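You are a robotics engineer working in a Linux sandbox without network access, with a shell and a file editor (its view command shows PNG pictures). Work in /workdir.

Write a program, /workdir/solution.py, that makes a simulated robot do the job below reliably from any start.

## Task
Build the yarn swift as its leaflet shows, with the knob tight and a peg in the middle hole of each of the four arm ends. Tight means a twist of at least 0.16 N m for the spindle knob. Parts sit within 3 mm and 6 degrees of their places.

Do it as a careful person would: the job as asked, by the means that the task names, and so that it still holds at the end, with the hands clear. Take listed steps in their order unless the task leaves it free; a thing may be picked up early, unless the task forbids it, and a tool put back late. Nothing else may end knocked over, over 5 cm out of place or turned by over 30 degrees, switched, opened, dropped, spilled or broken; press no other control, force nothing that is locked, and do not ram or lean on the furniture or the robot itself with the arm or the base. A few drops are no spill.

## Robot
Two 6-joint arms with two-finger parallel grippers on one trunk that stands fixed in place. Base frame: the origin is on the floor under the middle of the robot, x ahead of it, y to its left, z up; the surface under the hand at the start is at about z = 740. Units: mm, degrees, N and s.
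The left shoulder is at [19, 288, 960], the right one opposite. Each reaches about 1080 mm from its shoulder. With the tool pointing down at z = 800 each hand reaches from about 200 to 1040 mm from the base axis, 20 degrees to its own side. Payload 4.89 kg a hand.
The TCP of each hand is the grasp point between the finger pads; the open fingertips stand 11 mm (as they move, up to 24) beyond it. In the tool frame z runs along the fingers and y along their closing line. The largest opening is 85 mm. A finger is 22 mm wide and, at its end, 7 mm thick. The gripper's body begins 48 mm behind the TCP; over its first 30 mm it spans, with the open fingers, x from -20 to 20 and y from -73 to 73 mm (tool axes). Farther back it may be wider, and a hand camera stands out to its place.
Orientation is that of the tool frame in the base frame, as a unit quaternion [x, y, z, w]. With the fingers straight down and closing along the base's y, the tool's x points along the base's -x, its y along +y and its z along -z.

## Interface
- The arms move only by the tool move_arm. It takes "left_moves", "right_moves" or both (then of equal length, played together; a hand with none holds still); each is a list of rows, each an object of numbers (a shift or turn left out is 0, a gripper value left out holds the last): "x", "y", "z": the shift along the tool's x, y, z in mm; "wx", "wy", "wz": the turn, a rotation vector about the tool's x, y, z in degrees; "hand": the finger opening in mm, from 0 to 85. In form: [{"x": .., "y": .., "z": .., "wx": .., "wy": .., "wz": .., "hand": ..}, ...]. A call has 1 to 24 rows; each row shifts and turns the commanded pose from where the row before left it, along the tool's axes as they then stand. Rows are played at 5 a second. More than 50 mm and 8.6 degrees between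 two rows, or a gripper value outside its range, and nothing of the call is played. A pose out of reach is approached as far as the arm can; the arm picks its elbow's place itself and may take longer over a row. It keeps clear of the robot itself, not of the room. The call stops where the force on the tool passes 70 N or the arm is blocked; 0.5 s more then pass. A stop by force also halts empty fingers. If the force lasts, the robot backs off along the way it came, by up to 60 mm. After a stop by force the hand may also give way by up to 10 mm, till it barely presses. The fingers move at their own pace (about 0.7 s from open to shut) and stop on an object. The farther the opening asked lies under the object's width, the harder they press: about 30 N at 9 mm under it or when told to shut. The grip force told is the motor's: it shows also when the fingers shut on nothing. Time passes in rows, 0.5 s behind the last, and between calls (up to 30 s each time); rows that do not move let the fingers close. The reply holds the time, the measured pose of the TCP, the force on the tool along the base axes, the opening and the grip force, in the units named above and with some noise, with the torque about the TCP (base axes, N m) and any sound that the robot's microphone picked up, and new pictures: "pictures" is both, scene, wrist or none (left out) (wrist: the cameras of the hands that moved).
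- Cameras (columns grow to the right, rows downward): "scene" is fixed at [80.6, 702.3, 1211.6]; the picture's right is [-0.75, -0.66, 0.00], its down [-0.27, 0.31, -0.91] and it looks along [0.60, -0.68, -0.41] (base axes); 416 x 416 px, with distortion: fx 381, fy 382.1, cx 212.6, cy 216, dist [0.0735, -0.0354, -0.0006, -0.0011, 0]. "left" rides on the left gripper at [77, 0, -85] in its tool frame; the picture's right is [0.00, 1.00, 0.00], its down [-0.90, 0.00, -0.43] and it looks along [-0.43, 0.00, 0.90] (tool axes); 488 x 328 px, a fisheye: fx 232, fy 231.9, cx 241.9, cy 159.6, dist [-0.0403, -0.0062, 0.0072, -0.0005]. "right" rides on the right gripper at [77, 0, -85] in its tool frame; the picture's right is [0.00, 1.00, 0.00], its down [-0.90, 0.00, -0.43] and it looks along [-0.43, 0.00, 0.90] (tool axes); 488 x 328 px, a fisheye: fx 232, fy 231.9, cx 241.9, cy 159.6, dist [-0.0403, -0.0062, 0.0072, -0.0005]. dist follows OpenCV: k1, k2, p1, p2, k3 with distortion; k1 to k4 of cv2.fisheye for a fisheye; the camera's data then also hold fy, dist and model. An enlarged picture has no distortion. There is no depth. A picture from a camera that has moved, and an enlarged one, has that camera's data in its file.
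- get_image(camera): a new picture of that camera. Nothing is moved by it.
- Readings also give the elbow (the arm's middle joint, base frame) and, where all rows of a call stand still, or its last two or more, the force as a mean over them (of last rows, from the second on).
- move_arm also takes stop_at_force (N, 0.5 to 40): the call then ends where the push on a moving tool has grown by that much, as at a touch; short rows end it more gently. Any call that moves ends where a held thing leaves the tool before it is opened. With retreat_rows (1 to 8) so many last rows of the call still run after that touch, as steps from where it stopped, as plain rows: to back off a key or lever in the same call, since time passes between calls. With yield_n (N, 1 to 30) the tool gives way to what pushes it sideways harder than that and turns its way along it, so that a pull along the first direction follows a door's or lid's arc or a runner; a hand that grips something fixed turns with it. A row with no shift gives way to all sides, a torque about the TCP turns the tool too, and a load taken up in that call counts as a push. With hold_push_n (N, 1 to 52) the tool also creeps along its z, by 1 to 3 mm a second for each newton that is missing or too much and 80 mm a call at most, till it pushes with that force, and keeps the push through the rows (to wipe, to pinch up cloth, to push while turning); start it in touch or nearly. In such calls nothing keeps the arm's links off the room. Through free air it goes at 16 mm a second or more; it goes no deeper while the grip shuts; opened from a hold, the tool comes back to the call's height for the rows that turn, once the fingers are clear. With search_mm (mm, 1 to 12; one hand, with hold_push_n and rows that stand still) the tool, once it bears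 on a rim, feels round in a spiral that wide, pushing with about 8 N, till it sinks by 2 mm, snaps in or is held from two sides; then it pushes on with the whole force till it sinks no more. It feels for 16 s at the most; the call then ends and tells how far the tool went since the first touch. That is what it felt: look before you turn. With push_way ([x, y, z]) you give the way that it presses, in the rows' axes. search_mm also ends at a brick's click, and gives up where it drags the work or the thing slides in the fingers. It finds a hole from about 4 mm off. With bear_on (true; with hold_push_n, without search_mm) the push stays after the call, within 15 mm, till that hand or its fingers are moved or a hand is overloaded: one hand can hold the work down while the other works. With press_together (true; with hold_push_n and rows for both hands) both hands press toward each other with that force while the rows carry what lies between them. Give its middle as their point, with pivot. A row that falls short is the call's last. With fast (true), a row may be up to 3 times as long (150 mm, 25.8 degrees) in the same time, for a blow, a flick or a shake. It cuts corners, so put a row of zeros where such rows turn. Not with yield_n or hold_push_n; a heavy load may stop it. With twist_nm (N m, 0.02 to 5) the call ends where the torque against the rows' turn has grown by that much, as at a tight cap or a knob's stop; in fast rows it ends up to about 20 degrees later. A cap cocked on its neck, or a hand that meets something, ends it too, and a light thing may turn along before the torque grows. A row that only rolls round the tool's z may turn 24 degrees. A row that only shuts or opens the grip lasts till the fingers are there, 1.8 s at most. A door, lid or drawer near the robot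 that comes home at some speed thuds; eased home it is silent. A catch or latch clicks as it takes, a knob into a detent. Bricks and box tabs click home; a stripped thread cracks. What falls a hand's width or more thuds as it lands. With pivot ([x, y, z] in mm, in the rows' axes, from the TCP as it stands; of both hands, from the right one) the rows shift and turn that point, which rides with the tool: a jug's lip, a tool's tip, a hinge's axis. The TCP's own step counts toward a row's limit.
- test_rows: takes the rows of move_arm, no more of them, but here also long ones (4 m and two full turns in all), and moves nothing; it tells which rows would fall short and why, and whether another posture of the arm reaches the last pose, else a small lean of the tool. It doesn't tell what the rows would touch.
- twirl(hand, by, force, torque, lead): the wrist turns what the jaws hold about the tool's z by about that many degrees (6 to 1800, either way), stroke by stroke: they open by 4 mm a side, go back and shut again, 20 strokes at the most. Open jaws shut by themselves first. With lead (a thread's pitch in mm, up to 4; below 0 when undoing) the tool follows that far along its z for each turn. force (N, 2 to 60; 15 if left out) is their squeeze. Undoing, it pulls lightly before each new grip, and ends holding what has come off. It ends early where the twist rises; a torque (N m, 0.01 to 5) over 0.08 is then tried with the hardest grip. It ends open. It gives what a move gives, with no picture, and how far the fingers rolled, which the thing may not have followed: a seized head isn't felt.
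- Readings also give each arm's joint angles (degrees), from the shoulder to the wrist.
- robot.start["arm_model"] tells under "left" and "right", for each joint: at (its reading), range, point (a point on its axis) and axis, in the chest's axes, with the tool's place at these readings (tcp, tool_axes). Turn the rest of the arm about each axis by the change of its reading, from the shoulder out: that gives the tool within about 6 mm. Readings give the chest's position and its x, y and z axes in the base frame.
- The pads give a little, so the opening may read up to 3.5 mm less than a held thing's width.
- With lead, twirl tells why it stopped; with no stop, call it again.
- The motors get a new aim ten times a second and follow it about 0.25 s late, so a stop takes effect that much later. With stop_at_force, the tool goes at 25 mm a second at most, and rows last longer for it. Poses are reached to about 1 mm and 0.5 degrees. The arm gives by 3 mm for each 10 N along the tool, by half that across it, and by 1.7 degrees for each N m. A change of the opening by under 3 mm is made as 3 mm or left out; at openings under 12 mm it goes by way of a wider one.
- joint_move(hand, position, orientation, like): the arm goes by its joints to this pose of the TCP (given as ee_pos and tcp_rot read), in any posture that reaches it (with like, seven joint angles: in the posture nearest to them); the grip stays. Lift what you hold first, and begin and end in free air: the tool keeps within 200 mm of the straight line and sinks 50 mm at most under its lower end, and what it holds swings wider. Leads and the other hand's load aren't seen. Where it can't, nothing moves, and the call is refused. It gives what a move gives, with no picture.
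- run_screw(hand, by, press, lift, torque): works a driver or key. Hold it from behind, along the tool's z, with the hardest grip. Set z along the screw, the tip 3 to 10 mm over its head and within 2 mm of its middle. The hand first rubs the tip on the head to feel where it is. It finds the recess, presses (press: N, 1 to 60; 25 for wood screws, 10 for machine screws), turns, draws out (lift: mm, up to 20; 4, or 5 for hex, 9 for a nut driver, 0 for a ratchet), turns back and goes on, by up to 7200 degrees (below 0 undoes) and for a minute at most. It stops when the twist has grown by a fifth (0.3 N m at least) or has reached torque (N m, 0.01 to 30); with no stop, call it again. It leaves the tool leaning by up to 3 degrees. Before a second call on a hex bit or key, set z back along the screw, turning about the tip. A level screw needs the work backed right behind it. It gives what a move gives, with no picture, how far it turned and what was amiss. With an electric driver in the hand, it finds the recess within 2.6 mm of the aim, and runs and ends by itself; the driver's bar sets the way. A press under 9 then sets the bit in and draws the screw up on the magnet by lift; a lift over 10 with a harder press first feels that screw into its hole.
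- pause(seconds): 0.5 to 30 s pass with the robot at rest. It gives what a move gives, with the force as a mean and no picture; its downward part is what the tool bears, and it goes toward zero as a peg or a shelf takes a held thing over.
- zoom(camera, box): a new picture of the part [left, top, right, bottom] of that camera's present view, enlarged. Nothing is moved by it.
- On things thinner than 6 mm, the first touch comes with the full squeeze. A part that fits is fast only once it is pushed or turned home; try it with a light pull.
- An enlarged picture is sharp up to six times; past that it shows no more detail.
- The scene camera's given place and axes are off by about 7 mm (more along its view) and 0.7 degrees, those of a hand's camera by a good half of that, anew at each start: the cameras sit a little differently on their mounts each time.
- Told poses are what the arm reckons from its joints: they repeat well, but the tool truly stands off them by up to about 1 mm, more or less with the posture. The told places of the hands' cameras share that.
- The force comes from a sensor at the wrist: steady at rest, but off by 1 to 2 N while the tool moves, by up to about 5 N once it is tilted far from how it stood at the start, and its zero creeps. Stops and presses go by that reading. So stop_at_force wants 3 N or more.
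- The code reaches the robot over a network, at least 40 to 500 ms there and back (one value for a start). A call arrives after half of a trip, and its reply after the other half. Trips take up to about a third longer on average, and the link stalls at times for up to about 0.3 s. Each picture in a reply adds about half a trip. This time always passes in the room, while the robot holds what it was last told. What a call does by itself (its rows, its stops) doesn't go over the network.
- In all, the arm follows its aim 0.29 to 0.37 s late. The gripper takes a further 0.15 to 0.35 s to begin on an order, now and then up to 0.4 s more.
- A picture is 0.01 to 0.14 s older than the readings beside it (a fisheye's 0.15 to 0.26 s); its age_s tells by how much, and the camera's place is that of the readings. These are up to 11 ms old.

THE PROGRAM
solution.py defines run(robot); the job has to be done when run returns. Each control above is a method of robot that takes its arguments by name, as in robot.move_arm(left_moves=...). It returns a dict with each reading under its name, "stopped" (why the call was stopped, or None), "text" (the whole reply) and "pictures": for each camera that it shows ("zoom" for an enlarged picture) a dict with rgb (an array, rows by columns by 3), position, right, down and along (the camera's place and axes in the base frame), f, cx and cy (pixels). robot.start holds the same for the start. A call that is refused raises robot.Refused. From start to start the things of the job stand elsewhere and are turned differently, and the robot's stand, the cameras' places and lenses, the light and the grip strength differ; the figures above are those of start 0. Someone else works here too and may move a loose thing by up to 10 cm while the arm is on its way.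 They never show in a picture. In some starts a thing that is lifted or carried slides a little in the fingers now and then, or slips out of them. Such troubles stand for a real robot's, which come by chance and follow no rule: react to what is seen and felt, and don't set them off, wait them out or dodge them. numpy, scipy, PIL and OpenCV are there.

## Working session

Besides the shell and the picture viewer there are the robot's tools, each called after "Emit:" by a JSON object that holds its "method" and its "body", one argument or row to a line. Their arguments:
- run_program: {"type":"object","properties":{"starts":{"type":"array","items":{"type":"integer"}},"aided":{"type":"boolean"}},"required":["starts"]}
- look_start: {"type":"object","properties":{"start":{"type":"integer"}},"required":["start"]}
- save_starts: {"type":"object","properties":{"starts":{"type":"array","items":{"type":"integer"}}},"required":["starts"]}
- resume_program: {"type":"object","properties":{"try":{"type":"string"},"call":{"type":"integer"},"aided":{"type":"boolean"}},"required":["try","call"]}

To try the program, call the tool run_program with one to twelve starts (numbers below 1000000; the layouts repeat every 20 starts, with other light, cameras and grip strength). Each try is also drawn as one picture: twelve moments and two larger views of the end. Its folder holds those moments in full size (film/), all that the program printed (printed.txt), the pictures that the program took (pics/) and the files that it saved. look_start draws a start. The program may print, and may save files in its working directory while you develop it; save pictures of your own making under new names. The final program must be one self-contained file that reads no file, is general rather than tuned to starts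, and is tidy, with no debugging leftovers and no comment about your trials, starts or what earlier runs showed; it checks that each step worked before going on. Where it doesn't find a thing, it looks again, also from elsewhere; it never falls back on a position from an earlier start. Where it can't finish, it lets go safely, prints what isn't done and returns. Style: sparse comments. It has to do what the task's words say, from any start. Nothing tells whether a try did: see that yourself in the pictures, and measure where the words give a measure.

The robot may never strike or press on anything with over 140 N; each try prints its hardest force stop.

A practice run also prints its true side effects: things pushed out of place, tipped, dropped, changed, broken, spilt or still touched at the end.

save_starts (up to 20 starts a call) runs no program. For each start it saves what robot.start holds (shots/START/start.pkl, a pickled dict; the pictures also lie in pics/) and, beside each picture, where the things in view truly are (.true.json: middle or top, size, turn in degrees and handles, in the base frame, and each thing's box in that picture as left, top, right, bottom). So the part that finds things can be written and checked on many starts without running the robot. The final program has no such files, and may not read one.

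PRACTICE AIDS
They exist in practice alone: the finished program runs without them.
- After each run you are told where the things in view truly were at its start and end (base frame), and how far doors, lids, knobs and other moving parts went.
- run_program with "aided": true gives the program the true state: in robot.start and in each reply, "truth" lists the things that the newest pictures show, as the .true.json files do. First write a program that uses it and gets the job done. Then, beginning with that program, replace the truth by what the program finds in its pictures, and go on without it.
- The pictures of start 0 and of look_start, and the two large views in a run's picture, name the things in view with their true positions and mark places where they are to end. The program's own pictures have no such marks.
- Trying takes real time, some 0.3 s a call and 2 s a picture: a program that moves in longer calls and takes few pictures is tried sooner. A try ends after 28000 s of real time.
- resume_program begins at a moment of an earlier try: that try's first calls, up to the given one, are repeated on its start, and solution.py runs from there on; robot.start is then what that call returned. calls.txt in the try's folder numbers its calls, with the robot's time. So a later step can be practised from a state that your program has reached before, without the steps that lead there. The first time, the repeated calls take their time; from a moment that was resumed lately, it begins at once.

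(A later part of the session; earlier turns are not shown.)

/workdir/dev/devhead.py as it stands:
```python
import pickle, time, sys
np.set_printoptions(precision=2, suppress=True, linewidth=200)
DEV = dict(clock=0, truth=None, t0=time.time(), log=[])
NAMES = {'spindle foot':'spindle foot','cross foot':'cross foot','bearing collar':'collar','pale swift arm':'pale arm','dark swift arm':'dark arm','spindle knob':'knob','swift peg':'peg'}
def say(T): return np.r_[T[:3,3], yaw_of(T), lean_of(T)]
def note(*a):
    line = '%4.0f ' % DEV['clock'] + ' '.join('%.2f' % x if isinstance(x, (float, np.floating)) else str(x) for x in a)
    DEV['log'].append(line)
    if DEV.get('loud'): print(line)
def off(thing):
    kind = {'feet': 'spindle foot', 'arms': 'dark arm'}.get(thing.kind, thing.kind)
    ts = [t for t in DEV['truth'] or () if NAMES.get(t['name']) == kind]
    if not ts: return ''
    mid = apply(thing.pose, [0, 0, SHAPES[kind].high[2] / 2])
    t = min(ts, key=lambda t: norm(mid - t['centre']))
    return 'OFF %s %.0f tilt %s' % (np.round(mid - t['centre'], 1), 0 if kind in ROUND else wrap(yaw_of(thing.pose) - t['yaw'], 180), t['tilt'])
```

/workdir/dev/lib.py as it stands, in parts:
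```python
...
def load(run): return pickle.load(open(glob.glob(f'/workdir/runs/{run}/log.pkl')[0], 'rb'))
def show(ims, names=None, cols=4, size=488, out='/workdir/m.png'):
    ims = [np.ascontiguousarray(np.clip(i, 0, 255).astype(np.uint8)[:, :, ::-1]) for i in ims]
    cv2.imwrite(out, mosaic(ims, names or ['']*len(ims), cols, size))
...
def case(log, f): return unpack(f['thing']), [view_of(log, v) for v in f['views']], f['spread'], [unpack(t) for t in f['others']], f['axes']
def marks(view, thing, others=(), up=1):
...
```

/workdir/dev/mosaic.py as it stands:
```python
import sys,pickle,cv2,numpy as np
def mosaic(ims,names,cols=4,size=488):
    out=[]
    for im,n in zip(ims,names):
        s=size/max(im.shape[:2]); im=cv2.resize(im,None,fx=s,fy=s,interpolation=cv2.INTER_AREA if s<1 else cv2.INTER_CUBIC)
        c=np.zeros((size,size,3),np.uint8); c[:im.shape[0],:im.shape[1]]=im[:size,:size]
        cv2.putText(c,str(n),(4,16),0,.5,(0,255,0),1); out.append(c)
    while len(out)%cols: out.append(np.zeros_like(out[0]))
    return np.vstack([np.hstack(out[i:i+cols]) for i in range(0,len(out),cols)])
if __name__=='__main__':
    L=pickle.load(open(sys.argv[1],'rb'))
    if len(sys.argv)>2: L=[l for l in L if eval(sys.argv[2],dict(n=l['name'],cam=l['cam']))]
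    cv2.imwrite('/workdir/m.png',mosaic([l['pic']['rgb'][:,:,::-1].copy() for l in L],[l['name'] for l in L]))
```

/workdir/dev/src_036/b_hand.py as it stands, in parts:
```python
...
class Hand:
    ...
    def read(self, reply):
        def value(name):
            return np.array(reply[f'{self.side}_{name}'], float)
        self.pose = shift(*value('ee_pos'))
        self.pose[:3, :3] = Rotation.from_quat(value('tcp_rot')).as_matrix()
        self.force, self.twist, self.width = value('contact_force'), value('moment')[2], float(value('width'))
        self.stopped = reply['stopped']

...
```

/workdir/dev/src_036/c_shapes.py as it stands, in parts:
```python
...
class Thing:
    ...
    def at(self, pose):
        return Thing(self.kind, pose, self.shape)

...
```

View /workdir/runs/036_start45/film.png

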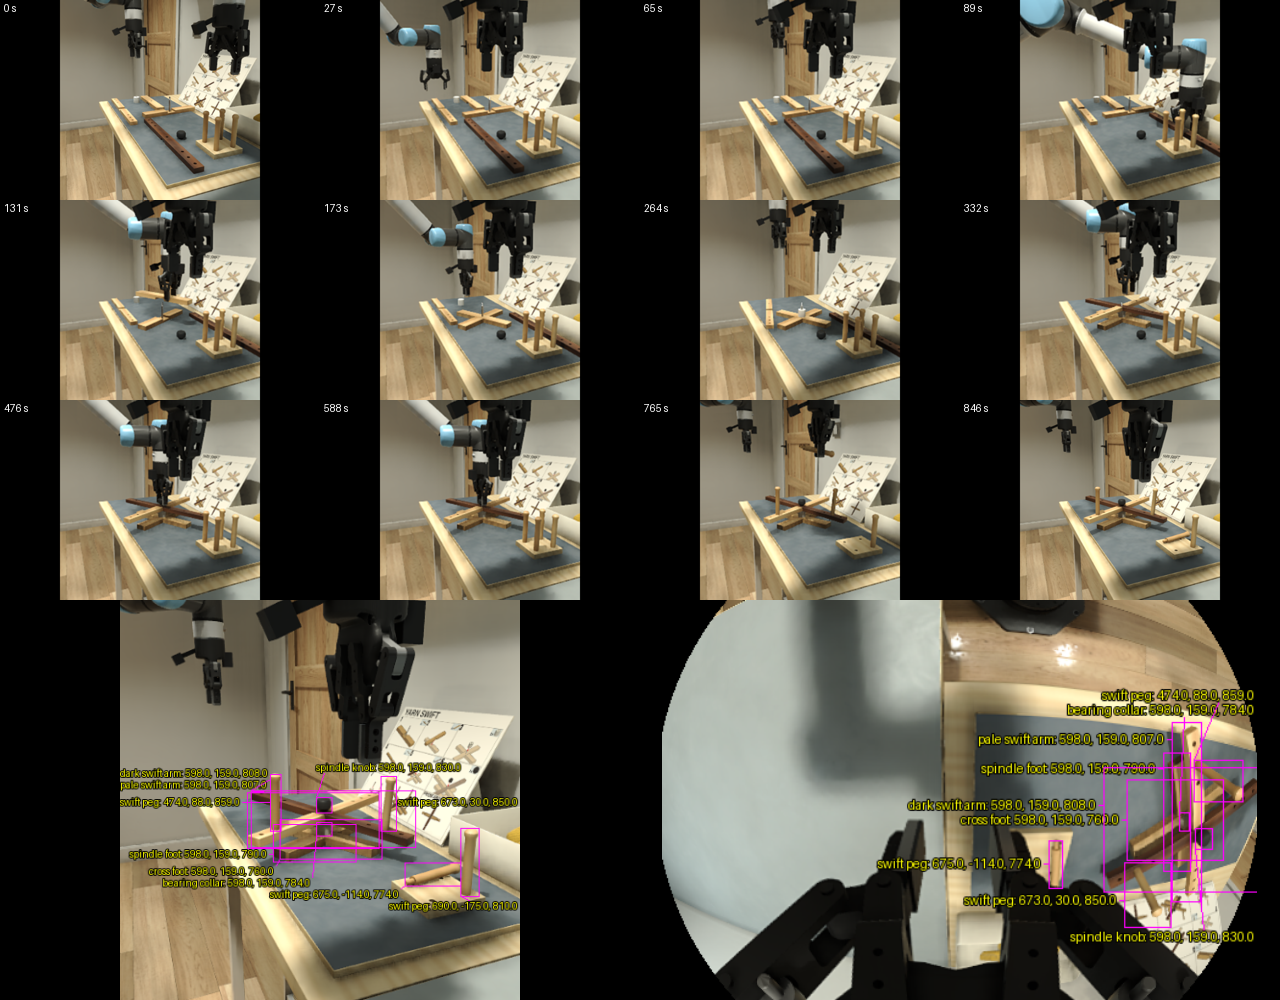

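```bash
cd /workdir && n=$(grep -n "SABOTAGE knob" runs/036_start42/notes.txt | head -1 | cut -d: -f1); sed -n "$n,\$p" runs/036_start42/notes.txt | grep -E "SABOT|TROUBLE|DRAG|TEXT|(spot|see|put|load) (knob|peg)|gripped knob" | grep -v slipped | awk '$1<480 || $1>840' | cut -c1-140 | awk '!/spot (peg|knob).*\] 0\.[0-5]/' | head -52
```

```text
 414 SABOTAGE knob 4 [([644.0, 88.0, 764.0], 0)]
 424 spot knob right [644.14  87.85 751.    -1.5    0.  ] 0.92 OFF [ 0.1 -0.1 -0. ] 0 tilt 0
 441 see knob [ 0.13 -0.43 -0.    0.    0.  ] 1.00 OFF [ 0.1 -0.6 -0. ] 0 tilt 0
 445 see knob [ 0.99 -0.5   0.    0.    0.  ] 0.00 OFF [-54.1  57.6  -3. ] 0 tilt 90
 445 TROUBLE the knob is not where it should be
 876 gripped knob left 31.70 [1.1 1.3 0.1]
 912 gripped knob left 32.00 [-0.2  0.4 -1.1]
 940 see knob [-0.25 -0.06 -1.02  0.    0.  ] 0.83 OFF [ 0.2 -1.  -1. ] 0 tilt 0
 950 see peg [ 0.38 -0.34  0.   -0.    0.  ] 0.88 OFF [0.5 0.6 0.5] 0 tilt 0
 954 see peg [-0.06  0.14  0.    0.    0.  ] 0.87 OFF [0.4 0.6 0.5] 0 tilt 0
 967 load peg [ 0.03 -0.43  0.36  0.    0.15] 0.81 OFF [-0.1 -0.7  0.4] 0 tilt 0
 983 load peg [0.2  0.13 1.04 0.   0.18] 0.58 OFF [ 0.2 -0.4  1.6] 0 tilt 4
 987 load peg [ 0.24 -0.77  1.91  0.    0.04] 0.62 OFF [ 1.1 -0.8 -0.5] 0 tilt 4
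1000 see peg [ 0.65 -0.27  0.   -0.    0.  ] 0.90 OFF [0.9 0.8 0.5] 0 tilt 0
1003 see peg [-0.12 -0.08  0.    0.    0.  ] 0.96 OFF [0.9 0.7 0.5] 0 tilt 0
1017 load peg [-0.74 -0.97 -1.01 -0.    0.63] 0.85 OFF [ 0.1  0.9 -0.6] 0 tilt 0
1032 load peg [ 0.19  0.24  0.4  -0.    0.16] 0.72 OFF [0.3 0.9 0. ] 0 tilt 6
1053 see peg [ 1.03 -0.79  0.    0.    0.  ] 0.90 OFF [ 0.2 -0.5  0.5] 0 tilt 0
1057 see peg [-0.18 -0.34 -0.   -0.    0.  ] 0.96 OFF [-0.2 -0.6  0.5] 0 tilt 0
1071 load peg [-2.75 -0.07 -1.63 -0.    2.34] 0.52 OFF [-0.4 -0.1 -1.5] 0 tilt 0
1087 load peg [-0.08 -0.51  1.41 -0.    0.32] 0.45 OFF [-0.1 -0.9 -0.3] 0 tilt 4
1102 see peg [ 0.69 -0.35  0.   -0.    0.  ] 0.95 OFF [1.  0.  0.5] 0 tilt 0
1106 see peg [-0.23  0.06  0.    0.    0.  ] 0.96 OFF [ 0.8 -0.1  0.5] 0 tilt 0
1117 SABOTAGE peg 0 [([489.0, 91.0, 859.0], 3), ([667.0, -8.0, 853.0], 2), ([761.0, 175.0, 859.0], 2), ([716.0, -244.0, 761.0], 103)]
1175 spot peg right [656.62   4.99 759.   146.19  90.  ] 0.89 OFF [ 34.7 -22.7 -94. ] 0 tilt 2
1189 see peg [ 0.   -2.26  1.03 -0.    1.3 ] 0.07 OFF [ 34.9 -24.1 -94. ] 0 tilt 2
1189 TROUBLE the peg is not where it should be
1231 spot peg right [686.22  15.96 759.    61.21  90.  ] 0.77 OFF [ 59.1  65.4 -94. ] 0 tilt 2
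1231 DRAG [-3.76 26.13  0.  ]
1256 gripped knob left 32.00 [-0.9 -1.1 -0.8]
1268 see peg [  0.   -12.    -1.48  -0.     1.95] 0.10 OFF [ 70.1  30.6 -92. ] 0 tilt 3
1268 TROUBLE the peg is not where it should be
1279 spot peg right [601.39 154.63 776.    14.92  90.  ] 0.83 OFF [ 61.4  22.9 -83. ] 0 tilt 3
1279 DRAG [ -1.35 -74.44   0.  ]
1310 gripped knob left 31.40 [-0.8 -2.  -0.4]
1328 see peg [ 0.   -0.46 11.23  0.    0.79] 0.11 OFF [ 52.3  91.8 -83. ] 0 tilt 3
1328 TROUBLE the peg is not where it should be
1340 spot peg right [629.93  76.38 776.    16.15  90.  ] 0.79 OFF [-69.9 -40.3 -83. ] 0 tilt 2
1340 DRAG [ 4.62 69.86  0.  ]
1371 gripped knob left 30.70 [-1.1 -2.2  0.4]
1385 see peg [ 0.   -0.05 -0.89 -0.    0.16] 0.03 OFF [ 14.3  75.2 -76. ] 0 tilt 3
1385 TROUBLE the peg is not where it should be
1396 spot peg right [603.4  153.32 776.    15.96  90.  ] 0.83 OFF [ 60.7  23.5 -83. ] 0 tilt 3
1396 DRAG [ 47.18 -47.77   0.  ]
1425 gripped knob left 31.70 [ 1.6 -1.9  0.4]
1428 TROUBLE the swift caught on something
1484 TROUBLE not found: peg
1516 spot peg right [508.73 106.41 776.    16.41  90.  ] 0.76 OFF [ 62.6  22.7 -83. ] 0 tilt 3
1516 TROUBLE no room to go on, wherever the swift stands
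1530 spot peg right [ 738.36 -185.28  759.   -113.78   90.  ] 0.81 OFF [ 2.2  4.9 -2. ] 0 tilt 103
1549 see peg [-0.    7.49 -3.61  0.    6.29] 0.44 OFF [ 2.5  9.  -2. ] 0 tilt 103
1549 TROUBLE the peg is not where it should be
```

```bash
cd /workdir && grep -E "SABOT|TROUBLE|DRAG|(spot|see|put|load) (knob)|spot collar" runs/036_start51/notes.txt | grep -v slipped | cut -c1-140 | awk '!/spot (peg|knob|collar).*\] 0\.[0-5]/' | head -32; grep -B3 "TROUBLE the arms is" runs/036_start47/notes.txt | cut -c1-140
```

```text
  69 spot collar left [660.35 318.92 751.    -0.     0.  ] 1.00 OFF [0.4 0.9 0. ] 0 tilt 0
  69 spot knob right [ 717.44 -160.32  751.     -0.      0.  ] 0.83 OFF [-0.6  1.7  0. ] 0 tilt 0
 132 SABOTAGE spindle foot 2 [([784.0, 41.0, 790.0], 0)]
 142 spot knob right [ 717.46 -160.28  751.      0.5     0.  ] 0.88 OFF [-0.5  1.7  0. ] 0 tilt 0
 194 TROUBLE not found: collar
 207 spot collar left [660.45 318.78 751.    -0.     0.  ] 1.00 OFF [ 0.4  0.8 -0. ] 0 tilt 0
 207 spot knob right [ 717.55 -160.29  751.     -0.      0.  ] 0.92 OFF [-0.5  1.7  0. ] 0 tilt 0
 318 SABOTAGE collar 1 [([663.0, 308.0, 766.0], 0)]
 327 spot collar left [663.14 308.3  751.     0.5    0.  ] 1.00 OFF [0.1 0.3 0. ] 0 tilt 0
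 327 spot knob right [ 717.23 -160.33  751.      0.5     0.  ] 0.88 OFF [-0.8  1.7 -0. ] 0 tilt 0
 471 see knob [-0.29 -0.44 -0.   -0.    0.  ] 0.96 OFF [-0.5  1.2 -0. ] 0 tilt 0
 475 see knob [-0.3  -0.34 -0.   -0.    0.  ] 0.81 OFF [-0.4  0.8 -0. ] 0 tilt 0
 486 SABOTAGE knob 0 [([719.0, -161.0, 764.0], 0)]
 496 spot knob right [ 717.89 -159.84  751.     -0.      0.  ] 0.88 OFF [-1.1  1.2 -0. ] 0 tilt 0
 511 see knob [-0.68 -0.36 -0.    0.    0.  ] 0.96 OFF [-1.1  0.4 -0. ] 0 tilt 0
 514 see knob [-0.02  0.11  0.   -0.    0.  ] 0.00 OFF [ 32.8 -78.6  -0. ] 0 tilt 0
 514 TROUBLE the knob is not where it should be
 525 spot knob right [ 818.75 -240.83  767.     86.23   90.  ] 0.80 OFF [ 137.4 -146.3    3. ] 0 tilt 0
 525 spot knob left [901.71 508.64 767.   -58.45  90.  ] 0.81 OFF [223.8 579.7   3. ] 0 tilt 0
 525 TROUBLE no room to go on, wherever the swift stands
 559 spot knob right [ 824.21 -242.05  767.     77.17   90.  ] 0.81 OFF [ 142.7 -147.5    3. ] 0 tilt 0
 559 TROUBLE no room to go on, wherever the swift stands
 603 spot knob right [ 818.57 -259.48  767.     84.13   90.  ] 0.80 OFF [ 138.  -165.3    3. ] 0 tilt 0
 603 TROUBLE no room to go on, wherever the swift stands
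 648 spot knob right [ 761.59 -278.81  784.     31.8    90.  ] 0.74 OFF [  67.5 -206.1   20. ] 0 tilt 0
 648 TROUBLE no room to go on, wherever the swift stands
 711 spot knob right [684.68 -80.27 751.    -0.5    0.  ] 1.00 OFF [-0.3  1.7 -0. ] 0 tilt 0
 711 DRAG [20.99  4.    0.  ]
 746 see knob [ 1.84 -0.16 -0.    0.    0.  ] 0.88 OFF [ 0.4  0.  -0. ] 0 tilt 0
 750 see knob [-0.21 -0.1  -0.    0.    0.  ] 0.88 OFF [ 0.3  0.2 -0. ] 0 tilt 0
 762 load knob [-0.13  0.25 -0.51 -0.    0.47] 0.85 OFF [-0.2 -0.4 -0.8] 0 tilt 0
1030 see knob [ 0.18 -0.11 -1.31 -0.    0.  ] 0.88 OFF [-0.2 -0.8 -1.3] 0 tilt 0
 712   twist 0.28 [ 1.1 -0.1  0. ]
 712 stroke 0.28 [ 1.1 -0.1  0. ] 31.90
 716 see arms [ 2.99 -3.34  0.03  8.98  0.14] 0.04 OFF [-1.7 -3.3  0. ] 38 tilt 0
 716 TROUBLE the arms is not where it should be
```

```bash
cd /workdir && cat > /tmp/a.py <<'E'
exec(open('/workdir/dev/lib.py').read())
ims, names = [], []
for run, kind, clock, sh in [('036_start51', 'knob', 525, .80), ('036_start51', 'knob', 525, .81), ('036_start51', 'knob', 648, .74), ('036_start42', 'peg', 1175, .89), ('036_start42', 'peg', 1231, .77), ('036_start42', 'peg', 1279, .83), ('036_start42', 'peg', 1340, .79), ('036_start42', 'peg', 1530, .81), ('036_start42', 'peg', 1549, .44), ('036_start45', 'peg', 685, .86)]:
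    log = load(run)
    f = [f for f in log['fits'] if f['thing'][0] == kind and abs(f['clock'] - clock) < 1 and abs(f['share'] - sh) < .006][0]
    t, vs, sp, o, ax = case(log, f)
    ims.append(marks(vs[0], t.at(f['out']), o)); names.append('%s %s %d %.2f' % (run[9:], kind, clock, f['share']))
show(ims, names, 5, 300)
E
timeout 550 python3 /tmp/a.py; awk '$1>=445 && $1<700' runs/036_start42/notes.txt | grep -E "SABOT|TROUBLE|DRAG|TEXT|(spot|see|put|load) knob|gripped knob" | awk '!/spot (peg|knob).*\] 0\.[0-5]/' | head -24 | cut -c1-140
```

```text
 445 see knob [ 0.99 -0.5   0.    0.    0.  ] 0.00 OFF [-54.1  57.6  -3. ] 0 tilt 90
 445 TROUBLE the knob is not where it should be
 495 see knob [10.    4.72  0.    0.    0.  ] 0.12 OFF [ -11.5 -243.6   14. ] 0 tilt 90
 495 TROUBLE the knob is not where it should be
 505 spot knob right [690.3   47.95 767.   -72.96  90.  ] 0.81 OFF [-3.3  7.1  0. ] 0 tilt 90
 524 see knob [-0.   -5.71  4.13 -0.   18.46] 0.50 OFF [-0.4  4.6  0. ] 0 tilt 90
 528 TROUBLE the hand touched something on its way down to the knob
 560 spot knob right [705.5   16.69 767.   -62.99  90.  ] 0.79 OFF [ 1.1 -0.5  0. ] 0 tilt 90
 582 see knob [ 0.   -0.11  1.14 -0.    0.04] 0.67 OFF [0.7 0.6 0. ] 0 tilt 90
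 586 see knob [-0.    0.14  0.14 -0.    0.3 ] 0.69 OFF [0.5 0.6 0. ] 0 tilt 90
 591 gripped knob right 31.70 [-0.3 -0.1  1.1]
 595 load knob [ 0.7  -0.08  0.02  0.    0.41] 0.67 OFF [ 0.1  0.3 -0.4] 0 tilt 90
 600 put knob [ 0.43 -0.21 -0.35  0.07  0.38] [ 0.  -0.2  1.2]
 604 see knob [ 0.    2.67 -0.16  0.    0.33] 0.64 OFF [-0.5  0.3  0. ] 0 tilt 90
 607 see knob [ 0.   -0.19 -1.61  0.    0.8 ] 0.89 OFF [ 0.9 -0.6 -0. ] 0 tilt 90
 611 see knob [-0.    0.12  0.18 -0.    0.13] 0.79 OFF [ 0.7 -0.5 -0. ] 0 tilt 90
 616 gripped knob right 31.40 [ 0.8 -0.2  1.5]
 623 load knob [-0.1  -0.16  1.51 -0.    0.33] 0.82 OFF [-1.   0.1 -0.4] 0 tilt 0
 628 put knob [ 0.13 -0.28 -0.58  0.28  0.19] [ 0.5 -0.3  1.8]
 632 see knob [ 0.44 -0.    0.    0.    0.  ] 0.85 OFF [-0.8  0.2  0. ] 0 tilt 0
 643 see knob [ 0.46 -0.7   0.   -0.    0.  ] 0.92 OFF [-0.5 -0.6 -0. ] 0 tilt 0
 647 see knob [-0.07 -0.31 -0.   -0.    0.  ] 0.96 OFF [-0.7 -0.9 -0. ] 0 tilt 0
 652 gripped knob left 31.40 [-0.3 -0.1 -0.3]
 661 load knob [-0.2  -0.44 -0.05  0.    0.63] 0.81 OFF [-0.6 -0.8 -0.5] 0 tilt 0
```

View /workdir/m.png

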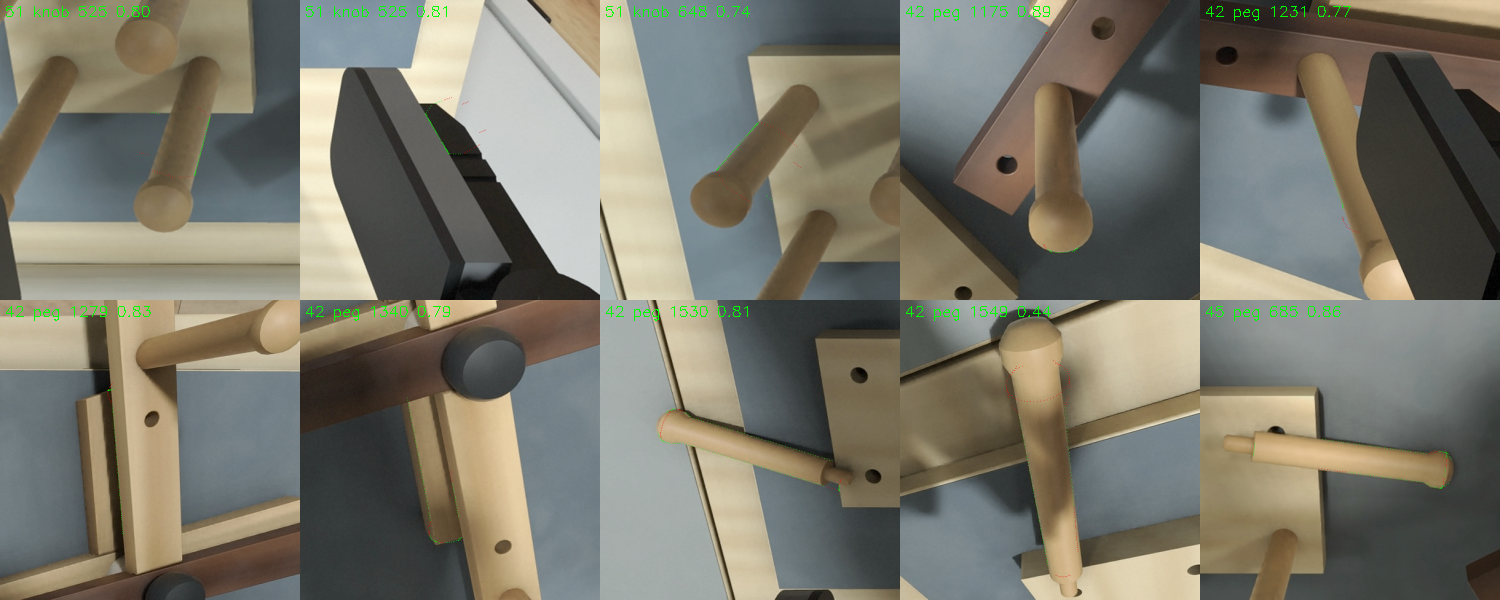

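```bash
cd /workdir && cat > /tmp/a.py <<'E'
exec(open('/workdir/dev/lib.py').read())
ims, names = [], []
for run, kind, clock, sh in [('036_start42', 'knob', 505, .81), ('036_start42', 'knob', 524, .50), ('036_start42', 'knob', 560, .79), ('036_start42', 'knob', 586, .69), ('036_start42', 'knob', 604, .64), ('036_start42', 'knob', 611, .79), ('035_start15', 'knob', 457, .81), ('035_start15', 'knob', 467, .92)]:
    log = load(run)
    f = [f for f in log['fits'] if f['thing'][0] == kind and abs(f['clock'] - clock) < 1 and abs(f['share'] - sh) < .006][0]
    t, vs, sp, o, ax = case(log, f)
    vs[0].rgb = 255 * (vs[0].rgb / 255)**.7
    ims.append(marks(vs[0], t.at(f['out']), o)); names.append('%s %s %d %.2f' % (run[9:], kind, clock, f['share']))
show(ims, names, 4, 370)
E
timeout 550 python3 /tmp/a.py
```

```text
(no output)
```

View /workdir/m.png

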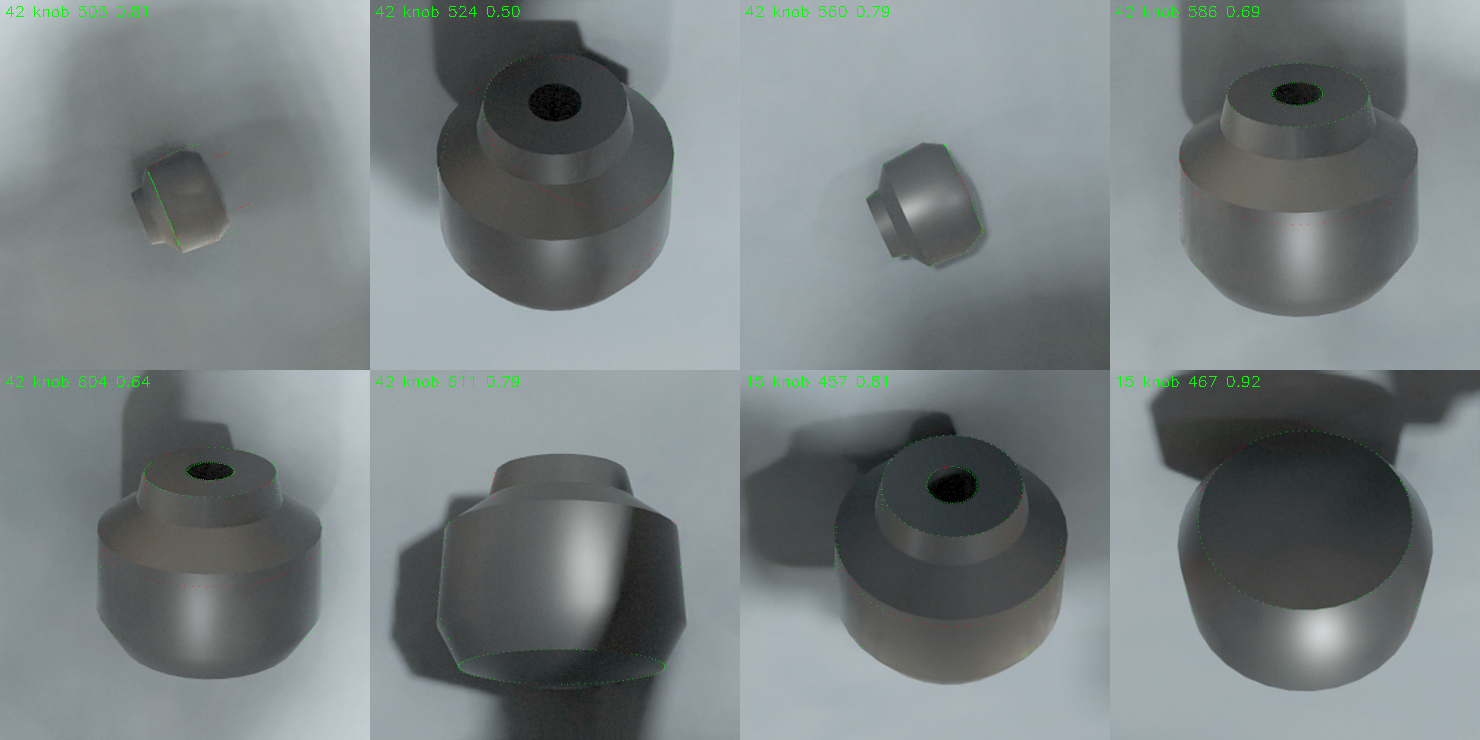

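```bash
cd /workdir && ls && wc -l src/*.py && cat dev/build.sh && cat dev/ed.py && cat dev/sabotage.py
```

```text
__pycache__
dev
layouts.txt
m.png
m_left.png
m_right.png
m_scene.png
pics
runs
shots
solution.py
src
start0
   87 src/a_base.py
  155 src/b_hand.py
  186 src/c_shapes.py
  100 src/d_fit.py
   69 src/e_find.py
  596 src/f_bench.py
  386 src/g_job.py
 1579 total
cd /workdir
if [ "$1" = final ]; then cat src/[a-g]_*.py | grep -v '#dev$' > solution.py
else cat src/[a-g]_*.py dev/devhead.py dev/devtail.py > solution.py; fi
python3 -m py_compile solution.py && wc -l solution.py
def sub(path, old, new, count=1):
    path = '/workdir/' + path; s = open(path).read()
    assert s.count(old) == count, (path, old[:70], s.count(old))
    open(path, 'w').write(s.replace(old, new))
def block(path, start, end, new):
    path = '/workdir/' + path; s = open(path).read()
    assert s.count(start) == 1, (path, start, s.count(start))
    i = s.index(start); j = s.index(end, i + 1) if end else len(s)
    open(path, 'w').write(s[:i] + new + s[j:])


# test rig: lets chosen parts go shortly after they were lifted
PLAN = None
_send, _pick = Hand.send, Job.pick
def pick(self, way):
    global PLAN
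    if PLAN is None:
        rnd = np.random.default_rng(int(self.robot.start['pictures']['scene']['rgb'].astype(np.int64).sum()) + SALT)
        PLAN = dict(rnd=rnd, drops=Counter(DROPS(rnd)), skip={'peg': int(rnd.integers(4))}, armed=False)
    PLAN['armed'] = False
    _pick(self, way)
    kind = way.thing.kind
    if PLAN['skip'].get(kind):
        PLAN['skip'][kind] -= 1
    elif PLAN['drops'][kind]:
        PLAN['drops'][kind] -= 1
        PLAN['armed'] = True
def send(self, rows, **options):
    if PLAN and PLAN['armed'] and self.held:
        PLAN['armed'] = False
        kind, self.held = self.held.kind, None
        k = min(int(PLAN['rnd'].integers(LATE)), len(rows) - 1)
        if k == 0: rows = [{}, {}] + rows[:2]; rows[0] = {'hand': WIDTHS[kind] + 12.}
        else: rows = rows[:k + 3]; rows[k - 1] = {**rows[k - 1], 'hand': WIDTHS[kind] + 12.}
        _send(self, rows); self.aim = self.pose
        _send(self, [{'hand': max(WIDTHS[kind] - 12., 0.)}])
        r = self.robot.get_image(camera=self.side)
        note('SABOTAGE', kind, k, [(t['centre'], t['tilt']) for t in DEV['truth'] or () if NAMES.get(t['name']) == kind])
        raise Trouble(f'the {kind} slipped out of the fingers')
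    return _send(self, rows, **options)
Hand.send, Job.pick = send, pick
```

```bash
cd /workdir && cat src/a_base.py src/b_hand.py src/c_shapes.py
```

```text
"""Builds the yarn swift: feet, collar, arms, knob and four pegs. Lengths in mm, angles in degrees."""
from collections import Counter, namedtuple
from contextlib import suppress
from copy import copy
from functools import cache, cached_property
from itertools import islice, product

import cv2
import numpy as np
from scipy.linalg import eigvalsh
from scipy.ndimage import gaussian_filter, gaussian_filter1d
from scipy.optimize import least_squares
from scipy.spatial.transform import Rotation

Y, Z = np.eye(3)[1:]
MAT_Z = 751.0


class Trouble(Exception):
    """A step did not work out."""


# ---------------------------------------------------------------- poses (4 x 4 matrices)

def shift(x=0.0, y=0.0, z=0.0):
    T = np.eye(4)
    T[:3, 3] = x, y, z
    return T


def turn(axis, angle, about=(0, 0, 0)):
    T = np.eye(4)
    T[:3, :3] = Rotation.from_rotvec(np.asarray(axis, float) * angle, degrees=True).as_matrix()
    T[:3, 3] = about - T[:3, :3] @ about
    return T


def level(x, y, z, yaw=0.0):
    return shift(x, y, z) @ turn(Z, yaw)


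def nudge(d):
    return shift(*d[:3]) @ turn(d[3:], 1.0)


def inv(T):
    return np.linalg.inv(T)


def apply(T, points):
    return np.asarray(points, float) @ T[:3, :3].T + T[:3, 3]


def rotvec(T):
    return Rotation.from_matrix(T[:3, :3]).as_rotvec(degrees=True)


def yaw_of(T):
    return np.degrees(np.arctan2(T[1, 0], T[0, 0]))


def lean_of(T):
    return np.degrees(np.arccos(np.clip(T[2, 2], -1, 1)))


def wrap(angle, period=360):
    return (angle + period / 2) % period - period / 2


def norm(v):
    return np.linalg.norm(v, axis=-1)


def unit(v):
    return v / np.maximum(norm(v), 1e-9)[..., None]


def ring(count):
    a = np.linspace(0, 2 * np.pi, count, endpoint=False)
    return np.c_[np.cos(a), np.sin(a), 0 * a]


def lattice(xs, ys):
    return np.stack(np.meshgrid(xs, ys, [0.0], indexing='ij'), -1)[:, :, 0]


DOWN = turn(Y, 180)


# ---------------------------------------------------------------- cameras and hands

class View:
    """A picture with its camera, corrected by the error of the camera's mount."""

    def __init__(self, picture, mount=np.zeros(6), blinds=()):
        self.picture, self.blinds = picture, blinds
        self.rgb = picture['rgb'].astype(np.float32)
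        self.told = np.eye(4)
        self.told[:3] = np.c_[picture['right'], picture['down'], picture['along'], picture['position']]
        self.correct(mount)

    def correct(self, mount):
        self.pose = self.told @ nudge(mount)
        self.eye = self.pose[:3, 3]
        return self

    def project(self, points):
        pic = self.picture
        c = (np.asarray(points, float) - self.eye) @ self.pose[:3, :3]
        r = np.maximum(np.hypot(c[..., 0], c[..., 1]), 1e-9)
        k = pic.get('dist')
        if pic.get('model') == 'fisheye':
            t = np.minimum(np.arctan2(r, c[..., 2]), 1.4)
            bent = t * (1 + k[0] * t**2 + k[1] * t**4 + k[2] * t**6 + k[3] * t**8)
        else:
            bent = t = np.minimum(r / np.maximum(c[..., 2], 1e-9), 1.2 if k is not None else 20)
            if k is not None:
                bent = t * (1 + k[0] * t**2 + k[1] * t**4)
        return c[..., :2] * (bent / r)[..., None] * [pic['f'], pic.get('fy', pic['f'])] + [pic['cx'], pic['cy']]

    def shows(self, uv):
        return ((uv > 3) & (uv < np.subtract(self.rgb.shape[1::-1], 4))).all(-1)

    def sample(self, uv):
        flat = uv.reshape(len(uv), -1, 2).astype(np.float32)
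        colours = cv2.remap(self.rgb, flat[..., 0], flat[..., 1], cv2.INTER_LINEAR, borderMode=cv2.BORDER_REPLICATE)
        return colours.reshape(*uv.shape[:-1], 3)


REACH, ROLL = 800, 165


class Hand:
    def __init__(self, robot, side):
        self.robot, self.side, self.sign = robot, side, 1 if side == 'left' else -1
        self.mount, self.calibrated, self.held = np.zeros(6), False, None
        self.lens = View(robot.start['pictures'][side])
        self.read(robot.start)
        self.camera = inv(self.pose) @ self.lens.told
        self.aim = self.pose

    def read(self, reply):
        def value(name):
            return np.array(reply[f'{self.side}_{name}'], float)
        self.pose = shift(*value('ee_pos'))
        self.pose[:3, :3] = Rotation.from_quat(value('tcp_rot')).as_matrix()
        self.force, self.twist, self.width = value('contact_force'), value('moment')[2], float(value('width'))
        self.stopped = reply['stopped']

    def posture(self, T):
        """How far the arm is stretched at these tool poses (817 is straight), and the angle of its last joint."""
        T = np.asarray(T)
        wrist = T[..., :3, 3] - 242 * T[..., :3, 2] - [60, 420 * self.sign, 960]
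        offset = self.sign * np.arcsin(np.minimum(1, 134 / norm(wrist[..., :2])))
        swing = np.arctan2(wrist[..., 1], wrist[..., 0]) + offset
        out = np.stack([np.cos(swing), np.sin(swing), 0 * swing], -1)
        link = unit(np.cross(np.cross(Z, out), T[..., :3, 2]))
        end = wrist + 100 * link
        roll = np.arctan2((T[..., :3, 1] * link).sum(-1), (T[..., :3, 0] * link).sum(-1))
        return np.hypot((end * out).sum(-1), end[..., 2]), self.sign * np.degrees(roll)

    @property
    def load(self):
        return self.held.at(self.pose @ self.held.pose)

    def send(self, rows, **options):
        """Plays the rows and tells whether they ran to their end."""
        self.read(self.robot.move_arm(**{f'{self.side}_moves': rows}, **options))
        if self.stopped or 'hold_push_n' in options or norm((self.pose - self.aim)[:3, 3]) > 8:
            self.aim = self.pose
        if self.held and (self.width < WIDTHS[self.held.kind] - 6 or 'left the tool' in (self.stopped or '')):
            kind, self.held = self.held.kind, None
            raise Trouble(f'the {kind} slipped out of the fingers')
        if self.stopped and not options:
            raise Trouble(f'the {self.side} hand was stopped: {self.stopped}')
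        return not self.stopped

    def follow(self, poses, opening=None, **options):
        for first in range(0, len(poses), 24):
            rows = []
            for T in poses[first:first + 24]:
                step, self.aim = inv(self.aim) @ T, T
                rows.append(dict(zip(('x', 'y', 'z', 'wx', 'wy', 'wz'), map(float, (*step[:3, 3], *rotvec(step))))))
            if opening is not None:
                rows[0]['hand'] = float(opening)
            if not self.send(rows, **options):
                return False
        return True

    def line(self, start, goal, step=45.0):
        """Poses on the straight way, turning the way round that the last joint allows."""
        spin = rotvec(inv(start) @ goal)
        if abs(self.posture(start)[1] - self.sign * spin[2] - self.posture(goal)[1]) > 180:
            spin = spin - 360 * unit(spin)
        way = goal[:3, 3] - start[:3, 3]
        count = int(np.ceil(max(1, norm(way) / step, norm(spin) / min(step / 2.5, 8))))
        return [shift(*way * k / count) @ start @ turn(spin, k / count) for k in range(1, count + 1)]

    def move(self, *goals, step=45.0, settle=0, **options):
        """Goes through the goals. Once settled, it allows for where the hand, or its load, really stands."""
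        poses = [self.aim]
        for goal in goals:
            poses += self.line(poses[-1], goal, step) + [goal]
        done = self.follow(poses[1:-1] + [goal] * settle, **options)
        if settle:
            note('  lands', (self.pose - self.aim)[:3, 3]) if norm((self.pose - self.aim)[:3, 3]) > 2 else None  #dev
            miss = (self.pose - self.aim) @ (self.held.pose if self.held else shift())
            self.aim = shift(*0.6 * miss[:3, 3]) @ self.aim
        return done

    def rise(self, height, **options):
        return self.move(shift(z=height) @ self.aim, **options)

    def arrive(self, goal):
        """Goes to a pose as exactly as it can. The arm skips tiny turns, so it comes in from aside."""
        self.move(shift(z=4) @ goal @ turn((1, 1, 1), 1.2), goal, settle=1)
        note('arrive', (self.pose - goal)[:3, 3], rotvec(inv(goal) @ self.pose))  #dev
        self.move(goal)

    def roll(self, angle, step):
        count = max(1, int(np.ceil(abs(angle) / step)))
        self.aim = self.aim @ turn(Z, angle)
        self.send([{'wz': float(angle / count)}] * count)

    def grip(self, opening):
        self.send([{'hand': float(opening)}])

    def body(self):
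        return [Thing('hand', self.pose, gripper(round(self.width)))] + ([self.load] if self.held else [])

    def look(self):
        return View(self.robot.get_image(camera=self.side)['pictures'][self.side], self.mount, self.body())

    def zoom(self, points, margin=10):
        """An enlarged picture of these points."""
        self.lens.told = self.pose @ self.camera
        height, width = self.lens.rgb.shape[:2]
        uv = np.clip(self.lens.correct(self.mount).project(points), 0, [width, height])
        half = min(max(np.ptp(uv, axis=0).max() / 2 + margin, 32), height / 2)
        u, v = np.clip((uv.min(0) + uv.max(0)) / 2, half, [width - half, height - half])
        box = [int(u - half), int(v - half), int(u + half), int(v + half)]
        return View(self.robot.zoom(camera=self.side, box=box)['pictures']['zoom'], self.mount, self.body())


# ---------------------------------------------------------------- shapes (origin at the bottom middle, x along a bar)

FAR = 30.0


def stroke(a, b, piece=16.0):
    """A straight edge, cut into pieces of five points."""
    count = int(np.ceil(norm(np.subtract(b, a)) / piece))
    along = (np.arange(count)[:, None] + np.linspace(0.15, 0.85, 5)) / count
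    return a + along[..., None] * np.subtract(b, a)


def circle(x, z, radius):
    count = 12 if radius < 10 else 20
    return ring(5 * count).reshape(count, 5, 3) * radius + [x, 0, z]


def corner_gap(a, b):
    return np.sqrt(np.maximum(a, 0)**2 + np.maximum(b, 0)**2) + np.minimum(np.maximum(a, b), 0)


class Shape:
    """Solids for clearance and sight lines, and edges to look for in pictures."""

    def __init__(self, solids, edges=(), profile=(), underside=()):
        self.solids = np.array(solids, float)
        self.edges, self.profile, self.underside = list(edges), profile, underside
        self.low = (self.solids[:, :3] - self.solids[:, 3:6]).min(0)
        self.high = (self.solids[:, :3] + self.solids[:, 3:6]).max(0)

    def gap(self, x, y, z):
        """Signed distance of each point, up to FAR."""
        (x0, y0, z0), (x1, y1, z1) = self.low - FAR, self.high + FAR
        near = (x > x0) & (x < x1) & (y > y0) & (y < y1) & (z > z0) & (z < z1)
        x, y, z, least = x[near], y[near], z[near], FAR
        for mx, my, mz, hx, hy, hz, corner in self.solids:
            side = corner_gap(np.abs(x - mx) - hx + corner, np.abs(y - my) - hy + corner) - corner
            least = np.minimum(least, corner_gap(side, np.abs(z - mz) - hz))
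        gap = np.full(near.shape, FAR)
        gap[near] = least
        return gap

    def outline(self, eye):
        edges = list(self.underside if self.underside and eye[2] < self.high[2] / 2 else self.edges)
        toward = unit(eye * [1, 1, 0])
        for (r0, z0), (r1, z1) in zip(self.profile, self.profile[1:]):
            cos = (r0 + (r1 - r0) * (eye[2] - z0) / (z1 - z0 + 1e-9)) / max(norm(eye[:2]), 1e-9)
            for sign in (-1, 1) if abs(cos) < 0.9 and z1 - z0 > 3 else ():
                d = cos * toward + sign * np.sqrt(1 - cos**2) * np.cross(Z, toward)
                edges.append(stroke(r0 * d + z0 * Z, r1 * d + z1 * Z, 8.0))
        return np.concatenate(edges) if edges else np.zeros((0, 5, 3))

    @cached_property
    def surface(self):
        points = []
        for *middle, hx, hy, hz, corner in self.solids:
            x, y, z = (np.linspace(-h, h, int(h / 7) + 2) for h in (hx, hy, hz))
            if corner:
                points += [middle + p * corner + h * Z for p in ring(12 if corner < 20 else 20) for h in z]
            else:
                points += [np.add(middle, p) for p in product(x, y, z) if (np.abs(p) == (hx, hy, hz)).any()]
        return np.array(points)


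def block(x0, x1, y0, y1, z0, z1):
    return [(x0 + x1) / 2, (y0 + y1) / 2, (z0 + z1) / 2, (x1 - x0) / 2, (y1 - y0) / 2, (z1 - z0) / 2, 0]


def rod(radius, z0, z1):
    return [0, 0, (z0 + z1) / 2, radius, radius, (z1 - z0) / 2, radius]


def rods(profile):
    return [rod(min(r0, r1), z0, z1) for (r0, z0), (r1, z1) in zip(profile, profile[1:]) if z1 > z0]


def prism(section, width):
    """Edges of a body with this section in x and z."""
    edges = []
    for (x0, z0), (x1, z1) in zip(section, section[1:] + section[:1]):
        edges.append(stroke((x0, -width / 2, z0), (x0, width / 2, z0)))
        edges += [stroke((x0, y, z0), (x1, y, z1)) for y in (-width / 2, width / 2) if z0 == z1]
    return edges


def bar(length, width, height, notch_up, holes, post=()):
    a, b, mid = length / 2, width / 2, height / 2
    flat, cut = (0, height) if notch_up else (height, 0)
    n = b + 0.2
    section = [(-a, flat), (a, flat), (a, cut), (n, cut), (n, mid), (-n, mid), (-n, cut), (-a, cut)]
    solids = [block(-a, -n, -b, b, 0, height), block(n, a, -b, b, 0, height), block(-a, a, -b, b, *sorted((flat, mid)))]
    rims = [circle(x, mid if notch_up and x == 0 else height, HOLE) for x in holes]
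    return Shape(solids + rods(post), prism(section, width) + rims, post)


def turned(profile, rims=(), rims_below=()):
    return Shape(rods(profile), [circle(0, z, r) for r, z in rims], profile, [circle(0, z, r) for r, z in rims_below])


def crossed(a, b):
    """Two bars as one shape, the second along y."""
    solids, edges = b.solids[:, [1, 0, 2, 4, 3, 5, 6]], [edge[..., [1, 0, 2]] for edge in b.edges]
    return Shape([*a.solids, *solids], a.edges + edges, a.profile)


HOLE, TENON, TIP = 4.25, 14, 78
ARM_HOLES = (-180, -145, -110, 0, 110, 145, 180)
SPINDLE = [(4, 9), (4, 65), (3, 65), (3, 78)]
SHAPES = {
    'spindle foot': bar(260, 40, 18, True, (), SPINDLE),
    'cross foot': bar(260, 40, 18, False, (0,)),
    'collar': turned([(16, 0), (16, 30)], [(16, 0.3), (15.8, 30), (4.15, 30)]),
    'pale arm': bar(400, 30, 16, True, ARM_HOLES),
    'dark arm': bar(400, 30, 16, False, ARM_HOLES),
    'knob': turned([(9, 0), (9, 5), (15, 7), (16, 19), (13, 26)], [(13, 26)], [(3.2, 0), (9, 0), (15, 10)]),
    'peg': turned([(4, 0), (4, 14), (7.5, 14), (7.5, 102), (9.5, 107), (9.5, 111), (6, 115)],
                  [(4, 1), (7.5, 14), (9.5, 111)]),
    'spindle': turned(SPINDLE),
    'hole': Shape([block(-9, 9, -9, 9, -9, 0)], [circle(0, 0, HOLE)]),
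    'stand': Shape([block(-50, 50, -50, 50, 0, 16)], prism([(-50, 0), (50, 0), (50, 16), (-50, 16)], 100)),
    # the room behind the mat, where the leaflet leans
    'behind': Shape([block(x, 600, -600, 600, -20, z) for x, z in ((214, 67), (270, 150), (325, 260))]),
}
SHAPES['feet'] = crossed(SHAPES['spindle foot'], SHAPES['cross foot'])
SHAPES['arms'] = crossed(SHAPES['dark arm'], SHAPES['pale arm'])
ROUND = ('collar', 'knob', 'peg')
WIDTHS = {'spindle foot': 8, 'cross foot': 40, 'collar': 32, 'pale arm': 30, 'dark arm': 30, 'knob': 32, 'peg': 16}

# the parts in the leaflet's order, each at its place on the spindle foot
SEATS = {'spindle foot': shift(), 'cross foot': turn(Z, 90), 'collar': shift(z=18), 'pale arm': shift(z=48),
         'dark arm': level(0, 0, 48, 90), 'knob': shift(z=66)}
ORDER = list(SEATS)


class Thing:
    def __init__(self, kind, pose, shape=None):
        self.kind, self.pose, self.shape = kind, pose, shape or SHAPES.get(kind)
        self.place = pose[:3, 3]
        self.upright = kind in ROUND and lean_of(pose) < 45
        self.fallen = kind in ROUND and not self.upright
        self.axes = shift(*apply(pose, self.shape.high * Z / 2)) if self.fallen else pose

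    @property
    def surface(self):
        return apply(self.pose, self.shape.surface)

    def at(self, pose):
        return Thing(self.kind, pose, self.shape)

    def play(self, mm, height=0):
        """The spread for a fit, if it may have slid by so much. A bar that is not on the mat may have tipped, too."""
        if self.kind in ROUND:
            return mm, mm, height, 0, 0, self.fallen * 60 * mm / self.shape.high[2]
        tip = mm / 2 * (self.place[2] > MAT_Z + 1)
        return mm, mm, height + tip, tip, tip, mm / 3

    def gap(self, points):
        return self.shape.gap(*np.moveaxis(apply(inv(self.pose), points), -1, 0))


def clearance(points, poses, things):
    """For each pose, the least gap between these points, carried along with it, and the things."""
    poses, gaps = np.reshape(poses, (-1, 4, 4)), np.full(np.shape(poses)[:-2], FAR)
    columns, radius = np.c_[points, np.ones(len(points))].T, norm(points).max()
    for thing in things:
        local = inv(thing.pose) @ poses
        near = norm(local[:, :3, 3] - np.clip(local[:, :3, 3], thing.shape.low, thing.shape.high)) < radius + FAR
        found = thing.shape.gap(*(local[near, axis] @ columns for axis in range(3))).min(1)
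        gaps.flat[near] = np.minimum(gaps.flat[near], found)
    return gaps


@cache
def gripper(opening):
    """The hand with its camera, in the tool frame."""
    w = opening / 2
    tip = 24 - 13 * (opening / 85)**3
    solids = [block(-20, 20, -62 - opening / 8, 62 + opening / 8, -100, -48), rod(40, -160, -86),
              rod(50, -290, -200), block(-57, 102, -19, 19, -120, -74)]
    for sign in (-1, 1):
        solids += [block(-11, 11, *sorted((sign * w, sign * (w + 11))), tip - 30, tip),
                   block(-15, 15, *sorted((sign * w, sign * (w + 26))), tip - 48, tip - 30),
                   block(-19, 19, *sorted((sign * (w + 2), sign * (w / 2 + 50))), -48, tip - 48)]
    return Shape(solids)
```

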